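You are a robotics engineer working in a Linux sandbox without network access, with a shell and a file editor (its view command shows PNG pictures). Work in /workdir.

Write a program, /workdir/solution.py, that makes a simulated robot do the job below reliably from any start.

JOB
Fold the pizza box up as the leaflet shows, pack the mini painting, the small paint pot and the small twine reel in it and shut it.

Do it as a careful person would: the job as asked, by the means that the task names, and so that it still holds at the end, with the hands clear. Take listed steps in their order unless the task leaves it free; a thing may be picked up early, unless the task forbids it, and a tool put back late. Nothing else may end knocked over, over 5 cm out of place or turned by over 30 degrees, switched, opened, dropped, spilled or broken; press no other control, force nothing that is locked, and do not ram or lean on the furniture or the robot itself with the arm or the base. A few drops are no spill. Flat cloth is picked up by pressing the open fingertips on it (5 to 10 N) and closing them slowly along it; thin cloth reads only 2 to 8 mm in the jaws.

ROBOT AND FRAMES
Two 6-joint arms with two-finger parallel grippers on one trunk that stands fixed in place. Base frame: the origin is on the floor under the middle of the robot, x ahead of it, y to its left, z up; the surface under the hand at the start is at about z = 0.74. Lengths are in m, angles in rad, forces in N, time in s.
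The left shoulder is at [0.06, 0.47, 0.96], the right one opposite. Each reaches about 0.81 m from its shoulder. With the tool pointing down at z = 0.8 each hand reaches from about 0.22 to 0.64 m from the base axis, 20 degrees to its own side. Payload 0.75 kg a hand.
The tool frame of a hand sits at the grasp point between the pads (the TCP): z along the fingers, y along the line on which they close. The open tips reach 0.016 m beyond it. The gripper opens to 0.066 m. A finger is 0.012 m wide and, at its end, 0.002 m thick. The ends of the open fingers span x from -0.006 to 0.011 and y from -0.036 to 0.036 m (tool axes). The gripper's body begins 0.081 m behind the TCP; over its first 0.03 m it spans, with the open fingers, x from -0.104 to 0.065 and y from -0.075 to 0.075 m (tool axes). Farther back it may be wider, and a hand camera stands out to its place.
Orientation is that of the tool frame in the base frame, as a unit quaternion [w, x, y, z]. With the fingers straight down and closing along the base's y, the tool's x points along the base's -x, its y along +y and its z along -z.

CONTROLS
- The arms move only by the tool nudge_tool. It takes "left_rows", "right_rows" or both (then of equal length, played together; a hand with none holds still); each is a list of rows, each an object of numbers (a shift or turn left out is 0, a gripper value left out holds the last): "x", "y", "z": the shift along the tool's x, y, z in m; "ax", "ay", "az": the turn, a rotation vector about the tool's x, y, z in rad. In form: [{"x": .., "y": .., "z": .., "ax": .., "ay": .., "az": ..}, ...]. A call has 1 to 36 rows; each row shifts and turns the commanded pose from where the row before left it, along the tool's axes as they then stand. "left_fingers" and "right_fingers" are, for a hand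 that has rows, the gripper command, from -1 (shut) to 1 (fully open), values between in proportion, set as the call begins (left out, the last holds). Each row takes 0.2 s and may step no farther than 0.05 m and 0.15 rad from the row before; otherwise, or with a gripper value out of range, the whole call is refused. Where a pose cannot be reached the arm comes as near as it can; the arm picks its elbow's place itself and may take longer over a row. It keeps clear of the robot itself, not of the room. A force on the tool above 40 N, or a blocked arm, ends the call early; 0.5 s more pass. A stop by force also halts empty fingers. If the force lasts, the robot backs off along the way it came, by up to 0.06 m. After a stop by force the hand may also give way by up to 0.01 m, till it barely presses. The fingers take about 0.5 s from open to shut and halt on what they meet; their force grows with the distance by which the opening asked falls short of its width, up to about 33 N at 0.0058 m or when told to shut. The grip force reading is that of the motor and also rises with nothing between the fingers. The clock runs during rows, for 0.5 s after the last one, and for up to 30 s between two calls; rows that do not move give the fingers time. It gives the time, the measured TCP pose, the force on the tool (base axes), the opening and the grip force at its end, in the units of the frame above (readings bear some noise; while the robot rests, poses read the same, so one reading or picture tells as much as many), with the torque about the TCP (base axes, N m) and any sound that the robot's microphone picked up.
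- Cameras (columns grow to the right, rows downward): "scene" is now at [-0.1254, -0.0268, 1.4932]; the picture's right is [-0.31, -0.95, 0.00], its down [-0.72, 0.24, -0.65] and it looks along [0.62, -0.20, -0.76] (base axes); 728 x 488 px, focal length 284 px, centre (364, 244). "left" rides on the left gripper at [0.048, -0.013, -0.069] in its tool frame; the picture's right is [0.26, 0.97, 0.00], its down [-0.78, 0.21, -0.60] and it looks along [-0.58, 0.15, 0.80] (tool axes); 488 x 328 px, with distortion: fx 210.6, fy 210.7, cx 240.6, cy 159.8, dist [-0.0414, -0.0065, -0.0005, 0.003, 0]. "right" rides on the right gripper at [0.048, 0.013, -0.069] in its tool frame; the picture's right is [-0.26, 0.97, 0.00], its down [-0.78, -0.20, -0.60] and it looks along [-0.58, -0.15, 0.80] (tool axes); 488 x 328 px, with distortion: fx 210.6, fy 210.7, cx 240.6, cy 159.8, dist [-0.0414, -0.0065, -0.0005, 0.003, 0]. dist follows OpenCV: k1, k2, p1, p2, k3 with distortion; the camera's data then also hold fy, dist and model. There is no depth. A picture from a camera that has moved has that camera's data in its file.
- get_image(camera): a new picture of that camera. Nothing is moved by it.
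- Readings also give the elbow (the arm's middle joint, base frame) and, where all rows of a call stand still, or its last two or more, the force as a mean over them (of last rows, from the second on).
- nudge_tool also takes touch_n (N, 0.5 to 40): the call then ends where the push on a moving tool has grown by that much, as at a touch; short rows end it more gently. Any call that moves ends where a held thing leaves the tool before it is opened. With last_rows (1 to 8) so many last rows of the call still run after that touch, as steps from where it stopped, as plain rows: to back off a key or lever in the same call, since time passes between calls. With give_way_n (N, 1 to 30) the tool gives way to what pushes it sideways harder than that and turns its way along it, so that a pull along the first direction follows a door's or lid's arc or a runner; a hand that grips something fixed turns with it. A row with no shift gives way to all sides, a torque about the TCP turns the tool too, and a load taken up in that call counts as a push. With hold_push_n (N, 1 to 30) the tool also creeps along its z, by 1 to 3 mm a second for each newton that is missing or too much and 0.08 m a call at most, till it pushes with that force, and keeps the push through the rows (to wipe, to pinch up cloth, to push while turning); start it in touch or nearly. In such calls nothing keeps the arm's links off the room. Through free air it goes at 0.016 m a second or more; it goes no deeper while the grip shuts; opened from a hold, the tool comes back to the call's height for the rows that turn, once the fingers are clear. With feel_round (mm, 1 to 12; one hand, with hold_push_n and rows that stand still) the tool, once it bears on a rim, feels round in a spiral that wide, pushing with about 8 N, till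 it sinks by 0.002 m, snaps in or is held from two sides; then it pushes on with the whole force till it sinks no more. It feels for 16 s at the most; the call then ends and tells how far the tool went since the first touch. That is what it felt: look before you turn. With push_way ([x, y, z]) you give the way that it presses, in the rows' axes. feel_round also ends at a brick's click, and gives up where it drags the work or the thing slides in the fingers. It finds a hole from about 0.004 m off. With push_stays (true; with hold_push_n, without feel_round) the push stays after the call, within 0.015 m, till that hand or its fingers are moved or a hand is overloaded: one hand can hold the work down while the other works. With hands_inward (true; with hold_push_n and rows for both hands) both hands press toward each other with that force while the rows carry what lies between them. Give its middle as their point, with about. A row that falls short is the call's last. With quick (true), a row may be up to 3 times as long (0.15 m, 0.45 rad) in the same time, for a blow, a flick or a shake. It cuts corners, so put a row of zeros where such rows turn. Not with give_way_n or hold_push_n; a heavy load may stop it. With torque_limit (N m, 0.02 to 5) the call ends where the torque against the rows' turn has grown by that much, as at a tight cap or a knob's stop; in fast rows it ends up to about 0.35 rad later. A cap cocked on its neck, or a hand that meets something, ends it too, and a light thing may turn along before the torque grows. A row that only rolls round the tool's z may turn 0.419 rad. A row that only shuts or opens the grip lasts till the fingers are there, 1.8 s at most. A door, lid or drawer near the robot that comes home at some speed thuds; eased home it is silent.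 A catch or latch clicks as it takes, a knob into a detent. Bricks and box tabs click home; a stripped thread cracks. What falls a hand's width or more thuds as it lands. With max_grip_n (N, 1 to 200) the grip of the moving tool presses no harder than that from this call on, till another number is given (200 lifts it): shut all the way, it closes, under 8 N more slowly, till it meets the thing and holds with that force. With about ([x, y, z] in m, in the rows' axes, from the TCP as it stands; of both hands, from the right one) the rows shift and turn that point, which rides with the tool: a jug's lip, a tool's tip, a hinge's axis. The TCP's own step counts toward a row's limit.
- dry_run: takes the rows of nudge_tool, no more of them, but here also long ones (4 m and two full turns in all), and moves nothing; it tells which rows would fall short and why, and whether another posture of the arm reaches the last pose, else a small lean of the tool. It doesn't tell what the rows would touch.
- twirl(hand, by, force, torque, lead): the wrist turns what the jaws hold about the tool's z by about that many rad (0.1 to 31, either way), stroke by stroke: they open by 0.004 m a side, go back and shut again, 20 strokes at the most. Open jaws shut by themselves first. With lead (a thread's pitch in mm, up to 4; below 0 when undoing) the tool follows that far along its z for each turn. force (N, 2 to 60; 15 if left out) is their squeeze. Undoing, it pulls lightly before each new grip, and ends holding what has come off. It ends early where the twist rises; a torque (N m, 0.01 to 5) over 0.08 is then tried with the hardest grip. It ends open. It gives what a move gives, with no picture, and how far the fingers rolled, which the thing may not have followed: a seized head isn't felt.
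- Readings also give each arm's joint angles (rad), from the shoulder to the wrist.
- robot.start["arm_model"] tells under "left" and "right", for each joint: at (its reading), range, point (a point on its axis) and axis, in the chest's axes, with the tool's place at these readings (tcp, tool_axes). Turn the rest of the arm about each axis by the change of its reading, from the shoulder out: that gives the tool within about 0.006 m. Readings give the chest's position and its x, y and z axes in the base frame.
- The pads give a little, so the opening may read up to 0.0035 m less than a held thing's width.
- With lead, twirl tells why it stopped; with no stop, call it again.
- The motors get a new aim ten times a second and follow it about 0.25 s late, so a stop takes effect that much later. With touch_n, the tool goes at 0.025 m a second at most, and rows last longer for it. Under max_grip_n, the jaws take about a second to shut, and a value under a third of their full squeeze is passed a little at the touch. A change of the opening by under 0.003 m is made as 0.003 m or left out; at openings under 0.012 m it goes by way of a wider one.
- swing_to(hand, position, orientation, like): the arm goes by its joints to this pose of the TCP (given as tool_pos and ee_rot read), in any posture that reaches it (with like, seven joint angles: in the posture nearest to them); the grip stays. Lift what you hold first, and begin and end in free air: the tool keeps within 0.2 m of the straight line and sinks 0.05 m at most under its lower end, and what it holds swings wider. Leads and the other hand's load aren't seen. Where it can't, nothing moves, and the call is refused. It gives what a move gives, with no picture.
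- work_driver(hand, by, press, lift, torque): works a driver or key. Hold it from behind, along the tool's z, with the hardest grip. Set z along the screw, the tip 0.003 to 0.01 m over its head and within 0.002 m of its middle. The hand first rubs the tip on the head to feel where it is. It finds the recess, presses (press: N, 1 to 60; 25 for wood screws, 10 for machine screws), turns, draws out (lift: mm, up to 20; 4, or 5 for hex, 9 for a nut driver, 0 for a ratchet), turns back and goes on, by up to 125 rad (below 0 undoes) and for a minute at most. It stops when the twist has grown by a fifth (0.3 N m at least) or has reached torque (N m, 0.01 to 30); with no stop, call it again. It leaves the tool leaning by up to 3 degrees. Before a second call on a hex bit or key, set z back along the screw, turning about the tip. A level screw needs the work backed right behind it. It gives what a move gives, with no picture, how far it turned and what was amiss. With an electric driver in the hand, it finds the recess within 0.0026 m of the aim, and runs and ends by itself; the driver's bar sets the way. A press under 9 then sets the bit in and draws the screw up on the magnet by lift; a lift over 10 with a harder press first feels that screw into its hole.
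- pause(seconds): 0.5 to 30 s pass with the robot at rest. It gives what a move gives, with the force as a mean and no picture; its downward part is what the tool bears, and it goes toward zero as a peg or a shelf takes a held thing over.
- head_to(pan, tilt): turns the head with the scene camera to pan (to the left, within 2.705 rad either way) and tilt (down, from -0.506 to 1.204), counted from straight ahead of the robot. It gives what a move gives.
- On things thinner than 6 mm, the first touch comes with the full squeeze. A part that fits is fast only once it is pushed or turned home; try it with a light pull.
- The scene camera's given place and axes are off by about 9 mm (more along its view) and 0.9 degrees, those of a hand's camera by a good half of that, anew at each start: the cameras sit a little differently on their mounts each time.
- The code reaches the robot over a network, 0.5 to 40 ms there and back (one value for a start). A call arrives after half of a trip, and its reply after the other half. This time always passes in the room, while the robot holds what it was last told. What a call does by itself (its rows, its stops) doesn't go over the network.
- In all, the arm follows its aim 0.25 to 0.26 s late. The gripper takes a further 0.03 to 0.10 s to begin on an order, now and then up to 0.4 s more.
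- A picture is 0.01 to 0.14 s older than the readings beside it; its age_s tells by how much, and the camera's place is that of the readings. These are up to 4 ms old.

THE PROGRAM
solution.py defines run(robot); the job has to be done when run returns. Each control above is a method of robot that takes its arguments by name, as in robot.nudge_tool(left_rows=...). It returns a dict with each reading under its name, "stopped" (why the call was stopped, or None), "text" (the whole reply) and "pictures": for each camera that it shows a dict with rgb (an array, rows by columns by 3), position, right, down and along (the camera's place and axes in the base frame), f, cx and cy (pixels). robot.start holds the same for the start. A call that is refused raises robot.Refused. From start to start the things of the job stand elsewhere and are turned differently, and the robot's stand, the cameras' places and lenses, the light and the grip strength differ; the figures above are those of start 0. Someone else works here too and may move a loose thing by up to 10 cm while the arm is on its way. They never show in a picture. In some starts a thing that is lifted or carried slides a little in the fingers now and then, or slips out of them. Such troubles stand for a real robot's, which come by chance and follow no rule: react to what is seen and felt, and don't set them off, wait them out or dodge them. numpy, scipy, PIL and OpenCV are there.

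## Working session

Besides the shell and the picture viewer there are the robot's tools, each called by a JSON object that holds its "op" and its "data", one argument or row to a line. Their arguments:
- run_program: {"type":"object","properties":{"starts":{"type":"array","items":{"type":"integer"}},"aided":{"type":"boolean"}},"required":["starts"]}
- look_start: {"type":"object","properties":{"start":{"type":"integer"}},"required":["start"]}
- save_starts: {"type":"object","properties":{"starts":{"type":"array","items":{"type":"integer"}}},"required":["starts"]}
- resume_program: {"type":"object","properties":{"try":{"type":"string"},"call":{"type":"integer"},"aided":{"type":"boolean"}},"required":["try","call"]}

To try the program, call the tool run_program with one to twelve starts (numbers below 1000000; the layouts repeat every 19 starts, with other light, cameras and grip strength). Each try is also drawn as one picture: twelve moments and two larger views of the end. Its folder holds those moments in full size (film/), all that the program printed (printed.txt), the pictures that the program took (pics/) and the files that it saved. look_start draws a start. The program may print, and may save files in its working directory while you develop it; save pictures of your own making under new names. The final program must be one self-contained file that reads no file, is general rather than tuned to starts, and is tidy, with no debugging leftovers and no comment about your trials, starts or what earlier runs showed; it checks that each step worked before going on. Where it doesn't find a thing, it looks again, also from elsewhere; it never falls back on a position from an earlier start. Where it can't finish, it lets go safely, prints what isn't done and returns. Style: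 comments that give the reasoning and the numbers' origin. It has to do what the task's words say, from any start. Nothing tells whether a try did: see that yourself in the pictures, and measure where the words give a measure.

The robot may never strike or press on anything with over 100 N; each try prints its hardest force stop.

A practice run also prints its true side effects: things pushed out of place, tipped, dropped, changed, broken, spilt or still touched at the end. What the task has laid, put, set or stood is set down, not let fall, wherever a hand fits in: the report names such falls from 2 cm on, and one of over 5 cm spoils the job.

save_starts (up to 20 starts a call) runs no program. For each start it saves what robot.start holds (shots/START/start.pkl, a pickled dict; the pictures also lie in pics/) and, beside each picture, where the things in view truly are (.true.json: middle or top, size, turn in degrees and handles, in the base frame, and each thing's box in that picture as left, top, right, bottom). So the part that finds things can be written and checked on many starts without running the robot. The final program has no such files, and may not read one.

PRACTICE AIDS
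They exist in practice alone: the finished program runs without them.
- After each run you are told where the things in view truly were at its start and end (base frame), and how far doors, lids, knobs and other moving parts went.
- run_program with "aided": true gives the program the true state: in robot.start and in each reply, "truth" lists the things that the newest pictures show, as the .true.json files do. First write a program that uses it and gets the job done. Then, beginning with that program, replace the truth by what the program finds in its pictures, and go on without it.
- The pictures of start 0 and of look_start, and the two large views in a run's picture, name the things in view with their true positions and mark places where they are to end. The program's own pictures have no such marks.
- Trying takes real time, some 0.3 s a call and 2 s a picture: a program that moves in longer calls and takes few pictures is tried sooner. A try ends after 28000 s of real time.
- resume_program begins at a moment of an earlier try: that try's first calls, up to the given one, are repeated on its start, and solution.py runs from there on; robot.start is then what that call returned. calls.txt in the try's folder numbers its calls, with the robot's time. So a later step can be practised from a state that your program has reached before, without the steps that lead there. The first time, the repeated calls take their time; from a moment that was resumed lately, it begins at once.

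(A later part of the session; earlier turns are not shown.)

```bash
cd /workdir; cat src/c_box.py src/d_room.py
```

```text
# ---------------------------------------------------------------- the box

def _panels():
    """The blank's panels in mm, measured on hand-camera pictures of the flat blank.

    The box's frame lies on the table under the middle of the bottom: v (its y) points to the
    front wall, u (its x) to the side that is far from the robot. Each entry: parent, two points
    of the crease (walking from the first to the second, the panel lies to the left), outline."""
    def whole(half):
        return half + [(-u, v) for u, v in reversed(half)]

    panels = {
        "bottom": (None, None, whole([(91.6, 96.5), (91.6, -96.5)])),
        "front": ("bottom", ((-90, 96.5), (90, 96.5)), whole([(92.7, 144.7), (92.7, 96.5)])),
        "top": ("front", ((-90, 144.7), (90, 144.7)), whole([(88.7, 151.0), (88.9, 144.7)])),
        "inner": ("top", ((-90, 151.0), (90, 151.0)),
                  whole([(34.5, 198.3), (34.5, 201.2), (67.5, 201.2), (67.5, 198.3), (86.2, 198.3),
                         (88.7, 151.0)])),
        "back": ("bottom", ((90, -96.5), (-90, -96.5)), whole([(92.0, -96.5), (92.0, -144.4)])),
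        "lid": ("back", ((90, -144.4), (-90, -144.4)), whole([(87.0, -144.4), (87.0, -327.4)])),
        "flap": ("lid", ((90, -327.4), (-90, -327.4)), whole([(82.5, -327.4), (70.6, -367.6)])),
    }
    far = {
        "side": ("bottom", ((91.6, 90), (91.6, -90)),
                 [(91.6, 93.2), (139.6, 93.2), (139.6, -93.2), (91.6, -93.2)]),
        "front ear": ("side", ((90, 93.2), (140, 93.2)),
                      [(94.8, 93.2), (94.8, 153.7), (128, 153.7), (137.8, 134.5), (137.8, 93.2)]),
        "back ear": ("side", ((140, -93.2), (90, -93.2)),
                     [(137.7, -93.2), (137.7, -128.6), (127.8, -148.2), (94.8, -148.2), (94.8, -93.2)]),
        "wing": ("lid", ((87, -150), (87, -320)),
                 [(87, -150.4), (98.4, -154.5), (111, -166.5), (120, -180), (127, -194.4), (127, -305.3),
                  (87, -321.4)]),
    }
    for name, (parent, crease, outline) in far.items():
        for end, s in (("far ", 1), ("near ", -1)):
            panels[end + name] = (end + parent if parent in far else parent,
                                  [(s * u, v) for u, v in crease][::s],
                                  [(s * u, v) for u, v in outline][::s])
    return panels


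def _flat(points, z=0.0):
    """Points of the flat blank (mm) in m, z counted from the middle of the card."""
    return np.column_stack([np.array(points, float) * MM, np.full(len(points), z)])


PANELS = _panels()
NAMES = list(PANELS)
OUTLINES = [_flat(outline) for _, _, outline in PANELS.values()]
HINGES = [(NAMES.index(parent), _flat(crease)) for parent, crease, _ in list(PANELS.values())[1:]]

# Which panel lies where on the flat blank (0 for none, else its number and 1), in 0.3 mm cells.
MAP_CELL, MAP_HALF = 0.0003, 1240
PANEL_MAP = np.max([drawn([outline], MAP_CELL, MAP_HALF) * np.uint8(k + 1)
                    for k, outline in enumerate(OUTLINES)], axis=0)


def panel_at(u, v):
    i, j = (np.clip(x / MAP_CELL + MAP_HALF + 0.5, 0, 2 * MAP_HALF).astype(int) for x in (u, v))
    return PANEL_MAP[i, j].astype(int) - 1


def _samples(lines):
    """Points 5 mm apart on lines (panel, start, end): the points, 1 mm steps along, their panels."""
    found = [(a + unit(b - a) * s, unit(b - a) * MM, k) for k, a, b in lines
             for s in np.arange(0.003, np.linalg.norm(b - a) - 0.002, 0.005)]
    return tuple(np.array(column) for column in zip(*found))


EDGES = _samples((k, a + UP * z, b + UP * z) for k, outline in enumerate(OUTLINES)
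                 for a, b in zip(outline, np.roll(outline, -1, 0)) for z in (CARD / 2, -CARD / 2))
# The front's crease is broken by the slots, and the roll's two creases blur into one.
CREASES = _samples((k, a + (b - a) * 0.08 + UP * CARD / 2, b + (a - b) * 0.08 + UP * CARD / 2)
                   for k, (_, (a, b)) in enumerate(HINGES, 1) if NAMES[k] not in ("front", "top", "inner"))


class Box:
    """The blank at a place (x, y, turn) with its creases at given angles (degrees, 0 for flat)."""

    def __init__(self, place, angles=None):
        self.place = np.array(place, float)
        self.angles = np.zeros(len(NAMES)) if angles is None else angles
        self.R, self.origin = rot_z(place[2]), np.array([place[0], place[1], TABLE])
        turns, shifts = [self.R], [self.origin + UP * CARD / 2]
        for angle, (parent, (a, b)) in zip(self.angles[1:], HINGES):
            turns.append(turns[parent] @ rot(unit(b - a) * np.radians(angle)) if angle else turns[parent])
            shifts.append(shifts[parent] + (turns[parent] - turns[-1]) @ a)
        self.turns, self.shifts = np.array(turns), np.array(shifts)

    def __getitem__(self, name):
        return self.angles[NAMES.index(name)]

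    def bent(self, angles):
        new = self.angles.copy()
        new[[NAMES.index(name) for name in angles]] = list(angles.values())
        return Box(self.place, new)

    def points(self, flat, panels):
        """Points of the flat blank, on the given panels, in the base frame."""
        return (self.turns[panels] @ flat[:, :, None])[:, :, 0] + self.shifts[panels]

    def cloud(self):
        """Points all over the card, about 2 cm apart."""
        u, v = np.mgrid[-0.14:0.141:0.02, -0.36:0.21:0.02].reshape(2, -1)
        on = panel_at(u, v) >= 0
        return self.points(np.vstack([EDGES[0][::4], np.column_stack([u, v, 0 * u])[on]]),
                           np.r_[EDGES[2][::4], panel_at(u, v)[on]])

    def cast(self, eye, rays):
        """The panel that each ray meets first (-1 for none), and after how many ray lengths."""
        start = ((eye - self.shifts)[:, None] @ self.turns).astype(np.float32)
        way = (rays @ self.turns).astype(np.float32) + np.float32(1e-9)
        nearest = np.full(way.shape[:2], np.inf, np.float32)
        for z in (-CARD / 2, 0.0, CARD / 2):
            s = (z - start[..., 2]) / way[..., 2]
            met = panel_at(start[..., 0] + s * way[..., 0], start[..., 1] + s * way[..., 1])
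            hit = (met == np.arange(len(NAMES))[:, None]) & (s > 0)
            nearest = np.where(hit, np.minimum(nearest, s), nearest)
        return np.where(np.isfinite(nearest).any(0), nearest.argmin(0), -1), nearest.min(0)


def carried_by(names):
    """Which panels move when the named creases do."""
    moving = np.isin(NAMES, list(names))
    for k, (parent, _) in enumerate(HINGES, 1):
        moving[k] |= moving[parent]
    return moving


# ---------------------------------------------------------------- seeing the box

Fit = collections.namedtuple("Fit", "score box play share")
ALL_PANELS = np.ones(len(NAMES), bool)
CARD_TINT = 0.08            # halfway between the table's and the card's


def card_votes(rgb):
    """1 where a picture shows card and -1 where it shows something else; dark or unseen spots abstain."""
    light, tint = rgb.mean(-1), tint_of(rgb)
    card = (light > 0.2) & (tint > CARD_TINT) & (tint < 0.33) & (rgb[..., 1] < 0.94 * rgb[..., 0])
    return card.astype(float) - ((light > 0.5) & (tint < 0.05))


def covered(votes, camera, box):
    """The sum of the votes in the box's silhouette."""
    mask = np.zeros(votes.shape, np.uint8)
    for k, outline in enumerate(OUTLINES):
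        corners = camera.project(box.points(outline, [k] * len(outline)))
        cv2.fillPoly(mask, [np.round(corners * 16).astype(np.int32)], 1, shift=4)
    return votes[mask > 0].sum()


def find_box(shot, camera, states, turns, reach):
    """Rough place of the box within `reach` m, by matching its outline on a top view; also the fit.

    states are boxes at the place expected, folded in each way that it may be."""
    cell, half, box = 0.004, 115, states[0]
    steps = np.arange(-reach - 0.4, reach + 0.4, cell)
    xs, ys = box.place[0] + steps, box.place[1] + steps
    votes = card_votes(level_view(shot.rgb, camera, xs, ys, TABLE + CARD))
    corners = np.vstack(OUTLINES), np.repeat(np.arange(len(NAMES)), [len(each) for each in OUTLINES])
    shapes = {}
    for turn in box.place[2] + np.radians(turns):
        bands = []
        for state in states:
            points = Box([*box.place[:2], turn], state.angles).points(*corners)
            shadow = camera.on_level(camera.project(points), TABLE + CARD) - box.origin
            shape = drawn([shadow[corners[1] == k] for k in range(len(NAMES))], cell, half)
            bands.append(ringed(shape, 3) - cv2.erode(shape, disc(3)))
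        shapes[turn] = np.where(np.ptp(bands, axis=0) == 0, bands[0], 0)    # only what all states share
    place, fit = best_match(votes, xs, ys, shapes)
    return Box(place, box.angles), fit


def edge_frames(camera, points, ahead):
    """Pixels of edge points, with each edge's direction and normal in the picture."""
    at = camera.project(points)
    tangent = unit(camera.project(ahead) - at)
    return at, tangent, np.column_stack([tangent[:, 1], -tangent[:, 0]])


class Matches:
    """The box's edges as found in a shot, within `reach` px of where the camera should see them."""

    def __init__(self, shot, camera, box, reach, panels=ALL_PANELS):
        parts = [self.borders(shot, camera, box, reach, panels)]
        if shot.name != "scene" and reach <= 8:         # creases are faint: trust them only when close
            parts.append(self.creases(shot, camera, box, reach, panels))
        flat, owners, pixels, normals, heights, stakes = (np.concatenate(part) for part in zip(*parts))
        found = heights > 0.06
        self.flat, self.owners = flat[found], owners[found]
        self.pixels, self.normals = pixels[found], normals[found]
        self.stakes, self.missed = stakes[found], stakes[~found].sum()  # what it counts if an edge is not there

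    @staticmethod
    def in_view(shot, camera, box, samples, panels):
        flat, step, owners = (column[panels[samples[2]]] for column in samples)
        points = box.points(flat, owners)
        seen = shot.shows(camera.project(points)) & (camera.depth(points) > 0.03)
        return flat[seen], owners[seen], points[seen], box.points(flat + step, owners)[seen]

    def borders(self, shot, camera, box, reach, panels):
        flat, owners, points, ahead = self.in_view(shot, camera, box, EDGES, panels)
        # An edge is a border where a ray 0.5 mm to one side meets its panel, and rays 0.5 mm and
        # 3 px to the other side go on for at least 6 mm.
        rays = points - camera.t
        far = np.linalg.norm(rays, axis=1)
        aside = unit(np.cross(ahead - points, rays))
        (met_a, far_a), (met_b, far_b) = (box.cast(camera.t, rays + aside * s) for s in (0.0005, -0.0005))
        past = 1 + 0.006 / far
        out_a = (met_b == owners) & (far_a > past) & (met_a != owners)
        use = np.flatnonzero(out_a | (met_a == owners) & (far_b > past) & (met_b != owners))
        outside = (aside * np.where(out_a, 3, -3)[:, None] * (far / camera.lens[0])[:, None])[use]
        behind, beyond = box.cast(camera.t, rays[use] + outside)
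        wide = beyond > past[use]
        use, outside, on_card = use[wide], outside[wide], behind[wide] >= 0
        at, tangent, normal = edge_frames(camera, points[use], ahead[use])
        normal *= np.sign(((camera.project(points[use] + outside) - at) * normal).sum(1))[:, None]

        steps = np.arange(-reach - 3, reach + 3.1, 0.5)
        light, tint = (profiles(image, at, tangent, normal, steps) for image in (shot.light, shot.tint))
        inner, outer = light[:, 4:-8], light[:, 8:-4]
        card_in, card_out = tint[:, :-12] > CARD_TINT, tint[:, 12:] > CARD_TINT
        # In the card's shadow the table is no lighter than the card, but still not brown.
        step = np.maximum(outer - inner, 0) + tint[:, 4:-8] - tint[:, 8:-4]
        on_table = step * (card_in & ~card_out & (light[:, 12:] > 0.35))
        shaded = 0.7 * np.abs(outer - inner) / (outer + inner + 0.2) * (card_in & card_out)
        shift, height = peaks(np.where(on_card[:, None], shaded, on_table), steps[6:-6])
        # Card before card often shows no edge, and the robot (dark and grey) may hide any.
        middle = len(steps) // 2
        hidden = ((light < 0.45) & (tint < CARD_TINT))[:, [middle - 6, middle + 6]].any(1)
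        return flat[use], owners[use], at + normal * shift[:, None], normal, height, np.where(on_card, 0.2, 1) * ~hidden

    def creases(self, shot, camera, box, reach, panels):
        flat, owners, points, ahead = self.in_view(shot, camera, box, CREASES, panels & (abs(box.angles) < 8))
        rays = points - camera.t
        use = (box.cast(camera.t, rays)[1] > 0.97) & ((rays * box.turns[owners][:, :, 2]).sum(1) < 0)
        at, tangent, normal = edge_frames(camera, points[use], ahead[use])
        steps = np.arange(-reach - 4, reach + 4.1, 0.5)
        light, tint = (profiles(image, at, tangent, normal, steps) for image in (shot.light, shot.tint))
        valley = np.minimum(light[:, :-16], light[:, 16:]) - light[:, 8:-8]
        shift, height = peaks(3 * valley * (np.minimum(tint[:, :-16], tint[:, 16:]) > CARD_TINT), steps[8:-8])
        return flat[use], owners[use], at + normal * shift[:, None], normal, height, np.zeros(len(at))

    def misfit(self, camera, box):
        return ((camera.project(box.points(self.flat, self.owners)) - self.pixels) * self.normals).sum(1)

    def tally(self, camera, box, within=1.0):
        """How many edge points are where they should be, and how many are not."""
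        good = np.abs(self.misfit(camera, box)) < within
        return np.array([good.sum(), self.missed + self.stakes[~good].sum()])


def fit_camera_to_box(shot, camera, box, reaches):
    """The camera's pose as the box shows it, and the number of edge points that agree."""
    for reach in reaches:
        found = Matches(shot, camera, box, reach)
        spread = np.r_[[0.02] * 3, [0.1] * 3] / max(1, reach / 4)
        camera = camera.moved(robust_fit(lambda x: (found.misfit(camera.moved(x), box), x / spread),
                                         np.zeros(6), max(0.4, reach / 6), 6))
    return camera, found.tally(camera, box)[0]


def match_fingers(shot, camera, reach):
    """Finds the hand's own fingers (dark on light); camera is given in the tool frame."""
    points, directions, sides = finger_outline(shot.width)
    at, tangent, normal = edge_frames(camera, points, points + directions * MM)
    normal = -normal * sides[:, None]
    steps = np.arange(-reach - 2, reach + 2.1, 0.5)
    light = profiles(shot.light, at, tangent, normal, steps)
    shift, height = peaks((light[:, 6:-2] - light[:, 2:-6]) * (light[:, :-8] < 0.45), steps[4:-4])
    found = height > 0.12
    return points[found], (at + normal * shift[:, None])[found], normal[found]


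def fingers_in(shots, camera, reach):
    """The function that tells how far the fingers in the shots lie from where a camera sees them."""
    points, pixels, normals = map(np.concatenate, zip(*[match_fingers(s, camera, reach) for s in shots]))
    return lambda camera: ((camera.project(points) - pixels) * normals).sum(1)


# Expected errors (given: about 9 mm and 0.9 degrees for the scene camera, half of that for a
# hand's, 2 to 6 degrees for the hand), per pixel of misfit. After the survey a joint's error
# still changes by some thousandths of a radian from posture to posture.
SCENE_SPREAD = np.r_[[0.009] * 3, [0.016] * 3]
MOUNT_SPREAD = SCENE_SPREAD * 0.6
JOINT_SPREAD = np.array([0.03, 0.015, 0.015, 0.06, 0.06, 0.06])
JOINT_PLAY = np.array([0.003, 0.002, 0.002, 0.003, 0.003, 0.003])
SHARED = 0.3        # the points in a hand's picture share their errors, so they count as far fewer


def fit_mount(arm, shots):
    """Where the hand's camera sits, as the fingers in its pictures show it."""
    fits = []
    for dx, dy in ((0, 0), (5, 0), (-5, 0), (0, 5), (0, -5)):
        x = np.array([dx, dy, 0, 0, 0, 0]) * MM
        for reach in (20, 10, 5, 2):
            misfit = fingers_in(shots, arm.given_camera.moved(x), reach)
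            x = robust_fit(lambda x: (misfit(arm.given_camera.moved(x)), x / MOUNT_SPREAD),
                           x, max(0.4, reach / 6), 6)
        fits.append(((np.abs(misfit(arm.given_camera.moved(x))) < 0.7).sum(), x))
    return max(fits, key=lambda fit: fit[0])[1]


def calibrate(arms, above, camera, box, views):
    """Fits the flat blank's place, the scene camera and both arms' errors to all pictures at once.

    views holds (a hand's shot, its camera as the blank shows it). Sets the arms' errors and
    returns the scene camera's error, the box and the median misfit in px."""
    found = [(shot, Matches(shot, seen, box, 2)) for shot, seen in views]
    from_above = Matches(above, camera, box, 2)
    fingers = [fingers_in([s for s, _ in views if s.name == arm.name], arm.given_camera.moved(arm.mount), 2)
               for arm in arms.values()]

    def residuals(x):
        box, scene = Box(x[:3]), x[3:9]
        r, prior = [from_above.misfit(above.given.moved(scene), box)], [scene / SCENE_SPREAD]
        for arm, misfit, own in zip(arms.values(), fingers, x[9:].reshape(-1, 12)):
            arm.usual_offsets, arm.mount = own[:6], own[6:]
            r.append(2 * misfit(arm.given_camera.moved(arm.mount)))
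            r += [SHARED * matches.misfit(arm.camera(shot.joints + own[:6]), box)
                  for shot, matches in found if shot.name == arm.name]
            prior += [own[:6] / JOINT_SPREAD, arm.mount / MOUNT_SPREAD]
        return np.concatenate(r), np.concatenate(prior)

    x = np.concatenate([box.place, camera.t - above.given.t, rotvec(camera.R @ above.given.R.T)]
                       + [np.r_[arm.usual_offsets, arm.mount] for arm in arms.values()])
    for scale in (5, 0.6):
        x = robust_fit(residuals, x, scale, 5)
    return x[3:9], Box(x[:3]), np.median(np.abs(residuals(x)[0]))


LOCKED = {"front", "top", "inner", "far side", "near side", "far front ear", "near front ear"}     # by the tabs


def track(box, above, camera, guesses, arm=None, near=None):
    """The box as the scene camera's shot `above` and a hand's shot `near` show it.

    guesses lists the states {crease: angle} that the creases just worked on may be in. Returns
    the box, the arm's errors in this posture and the share of the edges that were found."""
    worked = {name for guess in guesses for name in guess}
    moving = carried_by(worked)
    # Folded creases give by some degrees when their neighbours are worked on; flat and locked ones don't.
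    giving = moving | (box.angles != 0) & ~(np.isin(NAMES, list(LOCKED)) & (box["top"] + box["inner"] > 175))
    # Edges that are found say nothing of card that is left unexplained: 8 px of that count as one edge point.
    votes = card_votes(above.rgb) / 8

    def matches(box, play, reach, panels):
        # A pixel of the scene camera covers about three of a hand's.
        return [Matches(shot, seen, box, reach * k, panels) for k, (shot, seen) in zip((1, 2), views(play))]

    def views(play):
        return [(above, camera)] + ([(near, arm.camera(near.joints + arm.usual_offsets + play))] if arm else [])

    def judged(found, box, play, within):
        good, bad = sum(each.tally(seen, box, within) for each, (_, seen) in zip(found, views(play)))
        return Fit(good - bad + covered(votes, camera, box), box, play, good / (good + bad + 1))

    def refine(box, play, reaches, panels):
        loose = np.flatnonzero(panels & giving)
        spread = np.r_[0.05, 0.05, 0.2, [0.2 if NAMES[k] in worked else 0.05 for k in loose], JOINT_PLAY]
        before = np.r_[box.place, np.radians(box.angles[loose]), np.zeros(6)]
        x = np.r_[before[:-6], play]

        def state(x):
            angles = box.angles.copy()
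            angles[loose] = np.degrees(x[3:-6])
            return Box(x[:3], angles), x[-6:]

        def residuals(x):
            now, play = state(x)
            r = [weight * each.misfit(seen, now) for weight, each, (_, seen) in zip((1, 2 * SHARED), found, views(play))]
            return np.concatenate(r), (x - before) / spread

        for reach in reaches:
            found = matches(*state(x), reach, panels)
            x = robust_fit(residuals, x, max(0.4, reach / 4), 3)
        return judged(found, *state(x), 1.0)

    def fit_at(place):
        _, placed, play, _ = refine(Box(place, box.angles), np.zeros(6), (4, 2), ~moving)
        # Seen from one side, two angles of a panel can give nearly the same outline: try up to three.
        ranked = sorted((placed.bent(guess) for guess in guesses),
                        key=lambda bent: -judged(matches(bent, play, 1.5, moving), bent, play, 3.0).score)
        starts = []
        for bent in ranked or [placed]:
            if len(starts) < 3 and all(np.abs(bent.angles - other.angles).max() > 15 for other in starts):
                starts.append(bent)
        return max((refine(start, play, (3, 2, 1.5), ALL_PANELS) for start in starts), key=lambda fit: fit.score)

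    turns = np.arange(-24, 25, 2)
    states = [box] + [box.bent(guess) for guess in guesses[::max(1, len(guesses) // 5)]]
    fits = [fit_at(find_box(above, camera, states, turns, 0.12)[0].place)]
    if fits[0].share < 0.8:     # something else that is brown, like the table's edge, may have misled it
        found = Box(box.place, fits[0].box.angles)
        fits += [fit_at(box.place), refine(find_box(above, camera, [found], turns, 0.12)[0], np.zeros(6), (4, 2, 1.5), ALL_PANELS)]
    return max(fits, key=lambda fit: fit.score)[1:]


# ---------------------------------------------------------------- the things round the box

PLATE_FRONT, PLATE_TOP = 0.18, 0.845    # the robot keeps its hands this clear of its own base plate
TRAY = np.array([0.135, 0.055])         # half length and width
TRAY_TOP = TABLE + 0.025                # with the things on it
# The leaflet is an A3 sheet that leans back by about 30 degrees. On a top view at FIGURES_AT its two
# large pictures of the shut box measure 63 square cm each; they lie this far behind its foot and
# to the left of its middle.
LEAFLET_HALF, LEAFLET_LEAN, LEAFLET_TOP = 0.21, 30, TABLE + 0.265
FIGURES_AT, FIGURE_AREA, FIGURES = TABLE + 0.04, 0.0063, np.array([[0.0351, 0.101], [0.0295, -0.102]])


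def rectangle(half):
    return np.array([[1, 1], [1, -1], [-1, -1], [-1, 1]]) * half


def circle(radius):
    a = np.linspace(0, 2 * np.pi, 32, endpoint=False)
    return radius * np.column_stack([np.cos(a), np.sin(a)])


def turned_shapes(polygons, turns, cell, ring):
    """Templates for best_match: the polygons at each of the turns (degrees), with a ring round them."""
    half = int(max(np.linalg.norm(p, axis=1).max() for p in polygons) / cell) + ring + 2
    return {turn: ringed(drawn([p @ rot_z(turn)[:2, :2].T for p in polygons], cell, half), ring)
            for turn in np.radians(turns)}


def local(points, place):
    """Horizontal coordinates of points in the frame of a thing at place (x, y, turn)."""
    return (points[..., :2] - place[:2]) @ rot_z(place[2])[:2, :2]


class Room:
    """What the hands and the box have to keep clear of, from a scene picture without the arms."""

    CELL = 0.003
    XS, YS = np.arange(0.1, 0.95, CELL), np.arange(-0.9, 0.7, CELL)

    def __init__(self, shot, camera, box):
        view = level_view(shot.rgb, camera, self.XS, self.YS, TABLE + 0.008)
        light, tint = view.mean(-1), tint_of(view)
        # The tray is bluish grey; whatever else is not bare table may be a thing on it.
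        bare = (np.abs(tint) < 0.04) & (light > 0.78)
        votes = ((tint < -0.035) & (light > 0.52) & (light < 0.85)) - 1.0 * bare
        tray, fit = best_match(votes, self.XS, self.YS,
                               turned_shapes([rectangle(TRAY)], range(-90, 90, 2), self.CELL, 4))
        self.tray = tray if fit > 0.45 else None
        self.leaflet = self.find_leaflet(level_view(shot.rgb, camera, self.XS, self.YS, FIGURES_AT))

        # The table, or what is seen of it, ends at the first row or column with no bare spot.
        ends = (bare[:, np.abs(self.YS - box.place[1]) < 0.5].mean(1) < 0.08) & (self.XS < box.place[0])
        self.near_edge = self.XS[np.flatnonzero(ends).max(initial=0)]
        ends = ((light > 0.75)[np.abs(self.XS - 0.4) < 0.12].mean(0) < 0.3) & (self.YS < box.place[1] - 0.3)
        self.right_edge = self.YS[np.flatnonzero(ends).max(initial=0)]

    def find_leaflet(self, view):
        """The middle of the leaflet's foot and its turn."""
        _, _, sizes, middles = cv2.connectedComponentsWithStats((tint_of(view) > 0.12).astype(np.uint8))
        spots = middles[:, ::-1] * self.CELL + [self.XS[0], self.YS[0]]
        spots = spots[np.abs(sizes[:, 4] * self.CELL ** 2 / FIGURE_AREA - 1) < 0.3]
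        apart = FIGURES[0] - FIGURES[1]
        for left, right in itertools.permutations(spots, 2):
            turn = wrap(np.arctan2(*(left - right)[::-1]) - np.arctan2(*apart[::-1]))
            if abs(np.linalg.norm(left - right) - np.linalg.norm(apart)) < 0.012 and abs(turn) < 0.8:
                return np.r_[left - rot_z(turn)[:2, :2] @ FIGURES[0], turn]
        return None

    def on_table(self, points):
        return np.minimum(points[..., 0] - self.near_edge, points[..., 1] - self.right_edge)

    @staticmethod
    def from_plate(points):
        z = points[..., 2]      # the flat card passes under it
        return np.where(z > TABLE + 0.012, np.maximum(points[..., 0] - PLATE_FRONT, z - PLATE_TOP), 1.0)

    def room_at(self, points, tray=True):
        """How far points are from the base plate, the tray and the leaflet (below 0 inside)."""
        z = points[..., 2]
        tray = np.maximum((np.abs(local(points, self.tray)) - TRAY).max(-1), z - TRAY_TOP) if tray else 1.0
        behind, aside = np.moveaxis(local(points, self.leaflet), -1, 0)
        leaflet = np.maximum((z - TABLE) * sind(LEAFLET_LEAN) - behind * cosd(LEAFLET_LEAN),
                             np.maximum(np.abs(aside) - LEAFLET_HALF, z - LEAFLET_TOP))
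        return np.minimum(self.from_plate(points), np.minimum(tray, leaflet))
```

```bash
cd /workdir; cat src/e_job.py
```

```text
# ---------------------------------------------------------------- working on the box

PARK = {"left": np.array([0.28, 0.50, 1.03]), "right": np.array([0.28, -0.55, 1.03])}  # out of the scene's view
HOVER = 80              # mm from the table to the fingertips, between two moves; the walls are 51 high
EASE_AS_LENGTH = 0.06   # m of room that count as much as 1 rad of a joint's ease
ROOMY, AMPLE = 0.008, 0.022     # room with which the box is left where it is, and beyond which more is no gain
U, V = np.eye(3)[:2]


class Pose:
    """A hand's pose in the box's frame: the tool's `point` lies `at` (mm) and pushes with `force` (N)."""

    def __init__(self, at, R, point=TIP, force=(0, 0, 0), width=OPEN):
        self.at, self.R, self.point = np.array(at, float), R, point
        self.force, self.width = np.array(force, float), width

    def but(self, at=None, force=(0, 0, 0)):
        return Pose(self.at if at is None else at, self.R, self.point, force, self.width)

    def at_height(self, z):
        return self.but(np.r_[self.at[:2], z])

    def hover(self):
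        return self.at_height(max(self.at[2], HOVER))

    def tool(self, place):
        """The tool's (p, R) with the box at a place, or at each of many."""
        turn = rot_z(place[..., 2])
        origin = np.stack([place[..., 0], place[..., 1], np.full(place.shape[:-1], TABLE)], -1)
        return origin + turn @ (self.at * MM - self.R @ self.point), turn @ self.R


def blended(poses, step):
    """The Poses after the first, with more of them in between, so that they lie `step` m apart at most."""
    path = []
    for a, b in zip(poses, poses[1:]):
        steps = between((a.at * MM, a.R), (b.at * MM, b.R), step)
        for k, (_, R) in enumerate(steps, 1):
            at, point, force = (x + (y - x) * k / len(steps) for x, y in ((a.at, b.at), (a.point, b.point), (a.force, b.force)))
            path.append(Pose(at, R, point, force, b.width))
    return path


def leaning(toward_u, toward_v, closing):
    """A tool that points down while its body leans by so many degrees toward u and v."""
    return tool_axes(-np.r_[np.tan(np.radians([toward_u, toward_v])), 1], np.array(closing, float))


class Bench(Hands):
    """Knows where the box is, moves it where there is room, and brings the hands to it."""

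    def __init__(self, robot):
        super().__init__(robot)
        self.left, self.right = self.arms["left"], self.arms["right"]
        self.box = self.room = self.scene_error = None
        self.looked = None      # the arm that looked last, and its posture then
        self.pinned = None      # the arm that holds the box down, and the posture in which it does
        self.carrying = False

    # ---- finding out

    def from_above(self):
        shot = self.shot("scene")
        return shot, shot.given.moved(self.scene_error)

    def find_things(self):
        """Finds the flat blank and what stands round it; turns the head until all of it is seen."""
        for aside in (None, 0.0, -0.35, 0.35):
            if aside is not None:
                self.note(self.robot.head_to(pan=aside, tilt=0.9))
            above = self.shot("scene")
            self.box, fit = find_box(above, above.given, [Box([0.4, -0.1, 0])], np.arange(-60, 61, 2), 0.35)
            self.room = Room(above, above.given, self.box)
            if fit > 0.45 and self.room.tray is not None and self.room.leaflet is not None:
                return above
        raise Stuck("the blank, the tray and the leaflet were not all found")

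    def survey_postures(self, arm, count):
        """Postures, as unlike as can be, from which the arm's camera sees much of the blank."""
        outline = self.box.points(EDGES[0][::4], EDGES[2][::4])
        found = []
        for turn, lean, way, x, y, z in itertools.product(
                np.radians(range(-120, 121, 60)), (0.15, 0.55), np.radians(range(0, 360, 60)),
                (0.31, 0.38), self.box.place[1] + np.array([-0.12, 0.04, 0.2]), (0.84, 0.9)):
            p = np.array([x, y, z])
            R = rot(lean * np.array([np.cos(way), np.sin(way), 0])) @ rot_z(turn) @ DOWN
            q = arm.inverse(p, R)
            # As long as the arm's errors are unknown, it needs 4 cm of room.
            if arm.ease(q) < 0.1 or abs(q[3]) > 1.0 or self.room.room_at(arm.hull(q, OPEN)).min() < 0.04:
                continue
            camera = arm.given_camera.carried(p, R)
            at = camera.project(outline)
            lowest = np.where(np.abs(at[:, 0] - 240) < 80, 310, 130)    # the fingers fill the lower corners
            seen = (at > 10).all(1) & (at[:, 0] < 478) & (at[:, 1] < lowest)
            found.append((np.sum(seen / np.linalg.norm(outline - camera.t, axis=1)), q))
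        found.sort(key=lambda entry: -entry[0])
        good = [q for _, q in found[:max(count * 4, len(found) // 4)]]
        chosen = good[:1]
        while len(chosen) < min(count, len(good)):
            chosen.append(max(good, key=lambda q: min(np.linalg.norm((q - c) * [2, 1, 1, 2, 2, 0.5])
                                                      for c in chosen)))
        return sorted(chosen, key=lambda q: q[5])

    def survey(self):
        """Finds the blank, and measures on it the errors of the cameras and of the joint readings."""
        for arm in self.arms.values():
            self.swing(arm, PARK[arm.name], DOWN)
        for _ in range(3):
            above = self.find_things()
            camera, _ = fit_camera_to_box(above, above.given, self.box, (6, 3, 2))
            views = self.views_of_blank(self.right) + self.views_of_blank(self.left)
            again = self.shot("scene")
            good, bad = Matches(again, camera, self.box, 2).tally(camera, self.box)
            if bad > 0.5 * good:
                continue        # someone has moved the blank meanwhile
            if min(sum(shot.name == name for shot, _ in views) for name in HANDS) < 3:
                continue
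            self.scene_error, self.box, misfit = calibrate(self.arms, above, camera, self.box, views)
            room = Room(*self.from_above(), self.box)
            if misfit < 0.6 and room.tray is not None and room.leaflet is not None:
                self.room = room
                for arm in self.arms.values():
                    arm.correct(arm.usual_offsets)
                return
        raise Stuck("the cameras could not be measured on the blank")

    def views_of_blank(self, arm):
        shots, views = [], []
        for q in self.survey_postures(arm, 7):
            self.travel(arm, q, OPEN)
            shots.append(self.shot(arm.name))
        self.park(arm)
        arm.mount = fit_mount(arm, shots)
        for shot in shots:
            fits = [fit_camera_to_box(shot, arm.camera(shot.joints).moved(np.r_[0, 0, 0, 0, 0, turn]), self.box,
                                      (30, 16, 8, 4, 2)) for turn in (0, -0.07, 0.07)]
            camera, agreeing = max(fits, key=lambda fit: fit[1])
            if agreeing > 60:
                views.append((shot, camera))
        return views

    def look(self, arm=None, guesses=()):
        """Measures the box anew, and with an arm's camera that arm's errors in its present posture."""
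        for _ in range(3):
            above, camera = self.from_above()
            box, play, share = track(self.box, above, camera, guesses, arm, arm and self.shot(arm.name))
            if share > 0.6:
                self.box = box
                if arm:
                    arm.correct(arm.usual_offsets + play)
                self.looked = (arm, arm.goal) if arm else None
                return
            for each in self.arms.values():     # look again with nothing in the way
                self.park(each)
            arm = None
        raise Stuck("the box is not as it should look")

    # ---- moving the hands

    def play(self, arm, postures, width=None, **options):
        """Card that springs out from between the jaws ends a call, and the other hand's push: both are taken up again."""
        self.looked = None
        for _ in range(4):
            try:
                return super().play(arm, postures, width, **options)
            except Slipped as slip:
                if self.carrying:
                    raise
                postures = slip.args[0]
                if self.pinned and self.pinned[0] is not arm:
                    super().play(*self.pinned)
        raise Stopped("the card keeps springing out of the jaws")

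    def clearance(self, arm, postures):
        """The least room that the hand has in each of the postures."""
        hull = arm.hull(np.array(postures), OPEN)
        room = np.minimum(self.room.room_at(hull), hull[..., 2] - TABLE)
        other = self.left if arm is self.right else self.right
        card = self.box.cloud()
        for points, radius, below in ((other.hull(other.goal, OPEN), 0.035, False),
                                      (card[card[:, 2] > TABLE + 0.01], 0.02, True)):
            apart = hull[:, :, None] - points
            if below:       # the hand is not to pass under any card either
                gap = np.maximum(np.linalg.norm(apart[..., :2], axis=-1) - radius, apart[..., 2])
            else:
                gap = np.linalg.norm(apart, axis=-1) - radius
            room = np.minimum(room, gap.min(-1, initial=1.0))
        return room.min(-1)

    def travel(self, arm, q, width=None):
        """By the joints to a posture in free air, on a way lifted as far as is needed."""
        if arm.lost:
            self.swing(arm, *arm.forward(arm.joints))
        needed = min(0.015, *self.clearance(arm, [arm.goal, q])) - 0.002
        ways = []
        for lift in (0.0, 0.03, 0.06, 0.1, 0.15):
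            stops = [arm.goal, q]
            for end in stops[:2] if lift else ():
                p, R = arm.forward(end)
                raised = arm.inverse(p + lift * (UP + 0.3 * unit(PARK[arm.name] - p)), R)
                stops.insert(-1, raised if arm.ease(raised) > -0.1 and abs(raised - end).max() < 1.5 else end)
            path = []
            for a, b in zip(stops, stops[1:]):
                n = int(max(1, np.ceil(np.abs((b - a) / [1, 1, 1, 1.6, 1.6, 2]).max() / 0.06)))
                path += [a + (b - a) * i / n for i in range(1, n + 1)]
            ways.append((self.clearance(arm, path).min(), path))
            if ways[-1][0] >= needed:
                break
        self.play(arm, max(ways, key=lambda way: way[0])[1] + [q], width)

    def park(self, arm):
        q = arm.inverse(PARK[arm.name], DOWN)
        if np.abs(q - arm.goal).max() > 0.1:
            self.travel(arm, q)

    def follow(self, arm, poses, width=None, step=0.012, **options):
        """Straight moves through Poses."""
        self.move(arm, [pose.tool(self.box.place) for pose in poses], width, step, **options)

    def push(self, arm, poses, width=None, most=32, **options):
        """A row for each of the Poses, with its force. Returns the postures."""
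        postures, q = [], arm.goal
        for pose in poses:
            p, R = pose.tool(self.box.place)
            postures.append(arm.pressing(p + R @ pose.point, R, pose.point, self.box.R @ pose.force, q, most))
            q = postures[-1][0]
        self.play(arm, postures, width, **options)
        return postures

    def insist(self, arm, poses):
        """Pushes through the Poses, and leans on harder by what the soft joints then fall short of the last."""
        q, strain = self.push(arm, poses + poses[-1:])[-1]
        for _ in range(3):
            short = (poses[-1].at - self.where(arm, poses[-1].point)) @ unit(poses[-1].force)
            if short < 1.5 or arm.force > 27:
                break
            strain = strain + 0.8 * (q - arm.joints - arm.offsets)
            self.play(arm, [(q, strain)] * 2)

    def where(self, arm, point=TIP):
        """Where a point of the tool truly is, in the box's frame (mm)."""
        p, R = arm.pose()
        return (p + R @ point - self.box.origin) @ self.box.R / MM

    def hold_down(self, arm, pose, force):
        """Pins the card to the table with the shut fingertips."""
        self.follow(arm, [pose.at_height(9)], 0.0, max_grip_n=200)
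        self.push(arm, [pose.but(force=-UP * f) for f in (2, 5, 9)])
        pose = self.landed(arm, pose, pose.at[2] + 1.5)
        self.pinned = arm, self.push(arm, [pose.but(force=-UP * f) for f in (0.7 * force, force)], most=29)

    def landed(self, arm, pose, highest):
        """The pose moved to where its point has come down, which from now on counts as where it was sent.

        Against a fingertip that sticks the arm is stiff, some 8 N a mm: pushes have to start from there."""
        at = self.where(arm, pose.point)
        pose = pose.but(np.r_[at[:2], min(at[2], highest)])
        arm.goal = arm.reach(*pose.tool(self.box.place))
        return pose

    def withdraw(self, arm, width=None, way=UP):
        """Backs the hand out, upward unless told otherwise, whatever it may brush against."""
        if self.pinned and self.pinned[0] is arm:
            self.pinned = None
        for _ in range(3):
            p, R = arm.forward(arm.goal)
            rise = max(0.01, TABLE + (HOVER + 15) * MM - p[2]) / way[2]
            with contextlib.suppress(Stopped):
                return self.move(arm, [(p + way * 0.003, R), (p + way * rise, R)], width, max_grip_n=200)
            width = OPEN        # it may have caught hold of something

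    # ---- placing the box

    def room_for(self, work, places):
        """The least room (m) that the work [(arm, Poses)] has with the box at each of the places."""
        least = np.full(len(places), 1.0)
        for arm, poses in work:
            q = None
            for pose in poses:
                before, q = q, arm.inverse(*pose.tool(places))
                if before is not None:      # the tool cannot roll through its stop
                    q[:, 5] = before[:, 5] + wrap(q[:, 5] - before[:, 5])
                hull, commanded = arm.hull(q, pose.width), arm.hull(q - arm.offsets, pose.width)
                room = np.minimum(self.room.room_at(hull), self.room.from_plate(commanded))
                room = np.where(hull[..., 2] < TABLE + 0.004, np.minimum(room, self.room.on_table(hull)), room)
                least = np.minimum(least, np.minimum(room.min(-1), arm.ease(q) * EASE_AS_LENGTH))
        return least

    def room_for_box(self, places, drift=np.zeros(3)):
        points = (self.box.points(EDGES[0][::9], EDGES[2][::9]) - self.box.origin) @ self.box.R + drift
        points = points @ np.swapaxes(rot_z(places[:, 2]), -1, -2) + np.c_[places[:, :2], [TABLE] * len(places)][:, None]
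        return np.minimum(self.room.room_at(points).min(-1), self.room.on_table(places) - 0.08)

    def handles(self):
        """Poses in which the right hand can move the box: clamping a side wall, else pressing on the bottom."""
        clamps = [Pose((s * 91.6, 0, 28), leaning(0, lean, closing), width=0.045)
                  for s, name in ((1, "far side"), (-1, "near side")) if self.box[name] > 65
                  for lean in (-10, -25) for closing in (U, -U)]
        return clamps or [Pose((u, 0, 3), leaning(0, lean, closing), force=-15 * UP, width=0.0)
                          for u in (-40, 0, 50) for lean in (0, -20) for closing in (V, U)]

    def better_place(self, works, drift, least):
        """A handle and the place to which it can bring the box, where a work has more than `least` room."""
        here, handles = self.box.place, self.handles()
        turns = here[2:] if handles[0].force.any() else np.radians(np.arange(-28, 29, 4))  # pressing only slides it
        places = np.array(list(itertools.product(np.arange(0.28, 0.53, 0.008), np.arange(-0.28, 0.03, 0.012), turns)))
        room = np.minimum(self.room_for_box(places, drift) + ROOMY, AMPLE)
        places, room = places[room > least], room[room > least]
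        room = np.minimum(room, np.max([self.room_for(work, places) for work in works], axis=0))
        way = np.linalg.norm((places - here) * [1, 1, 0.2], axis=1)
        for k in np.argsort(0.04 * way - room)[:200]:
            path = np.linspace(here, places[k], 9)
            passing = self.room_for_box(path)
            if room[k] > least and passing.min() > min(passing[0], 0.003) - 0.002:
                grips = [self.room_for([(self.right, [handle, handle.hover()])], path).min() for handle in handles]
                if max(grips) > 0:
                    return handles[np.argmax(np.minimum(grips, 0.015))], places[k]
        return None

    def shift(self, handle, place):
        arm, pressing = self.right, handle.force.any()
        self.park(self.left)
        self.approach(arm, handle, handle.width)
        places = np.linspace(self.box.place, place, 12)[1:]
        try:
            if pressing:
                # The fingers grip the card better (0.55) than the card grips the table (0.35).
                self.hold_down(arm, handle, -handle.force[2])
                force = handle.force - 0.35 * handle.force[2] * unit(np.r_[place[:2] - self.box.place[:2], 0])
                postures = [arm.pressing(p + R @ TIP, R, TIP, force, arm.goal) for p, R in map(handle.tool, places)]
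                self.play(arm, postures + postures[-1:])
            else:
                name = "far side" if handle.at[0] > 0 else "near side"
                astride = handle.but(handle.at + np.sign(handle.at[0]) * U * 35 * cosd(self.box[name]))
                self.follow(arm, [astride.hover(), astride], handle.width)
                self.follow(arm, [handle, handle], 0.0, max_grip_n=20)
                self.move(arm, list(map(handle.tool, places)), step=0.02)
                self.grip(arm, 0.04, max_grip_n=200)
            self.box = Box(place, self.box.angles)
        except Stopped:
            self.box = Box((self.box.place + place) / 2, self.box.angles)
        self.withdraw(arm, None if pressing else 0.04)
        self.look()

    def approach(self, arm, pose, width):
        """Brings the hand over a pose and looks from there, unless it has just done that."""
        q = arm.reach(*pose.hover().tool(self.box.place))
        if not (self.looked and self.looked[0] is arm and np.abs(q - self.looked[1]).max() < 0.2):
            self.travel(arm, q, width)
            self.look(arm)
        self.travel(arm, arm.reach(*pose.hover().tool(self.box.place)), width)

    def rooms(self, works, drift):
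        here = self.box.place[None]
        return np.minimum([self.room_for(work, here)[0] for work in works], self.room_for_box(here, drift)[0] + ROOMY)

    def make_room(self, works, drift=np.zeros(3)):
        """Moves the box if none of the works [(arm, Poses)] has room enough. Tells whether it did.

        drift is how the work may push the box along."""
        room = self.rooms(works, drift).max()
        # The arm would have to reach over a lid that stands upright.
        if room < ROOMY and self.box["back"] + self.box["lid"] < 70:
            move = self.better_place(works, drift, room + 0.004)
            if move:
                self.shift(*move)
                return True
        return False

    def prepare(self, works, drift=np.zeros(3)):
        """Makes room for one of the works and brings its hands over their first poses. Returns its number."""
        for _ in range(6):
            if self.make_room(works, drift):
                continue
            room = self.rooms(works, drift)
            if room.max() < -0.012:
                raise Stuck("there is no room to work in")
            chosen = int(np.argmax(np.minimum(room, AMPLE)))
            for arm in self.arms.values():
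                if all(arm is not used for used, _ in works[chosen]):
                    self.park(arm)
            for arm, poses in works[chosen]:
                self.approach(arm, poses[0], poses[0].width)
            if self.rooms(works, drift)[chosen] > min(room[chosen], ROOMY) - 0.004:     # else it has been moved meanwhile
                return chosen
        raise Stuck("the box does not stay where it is put")
```

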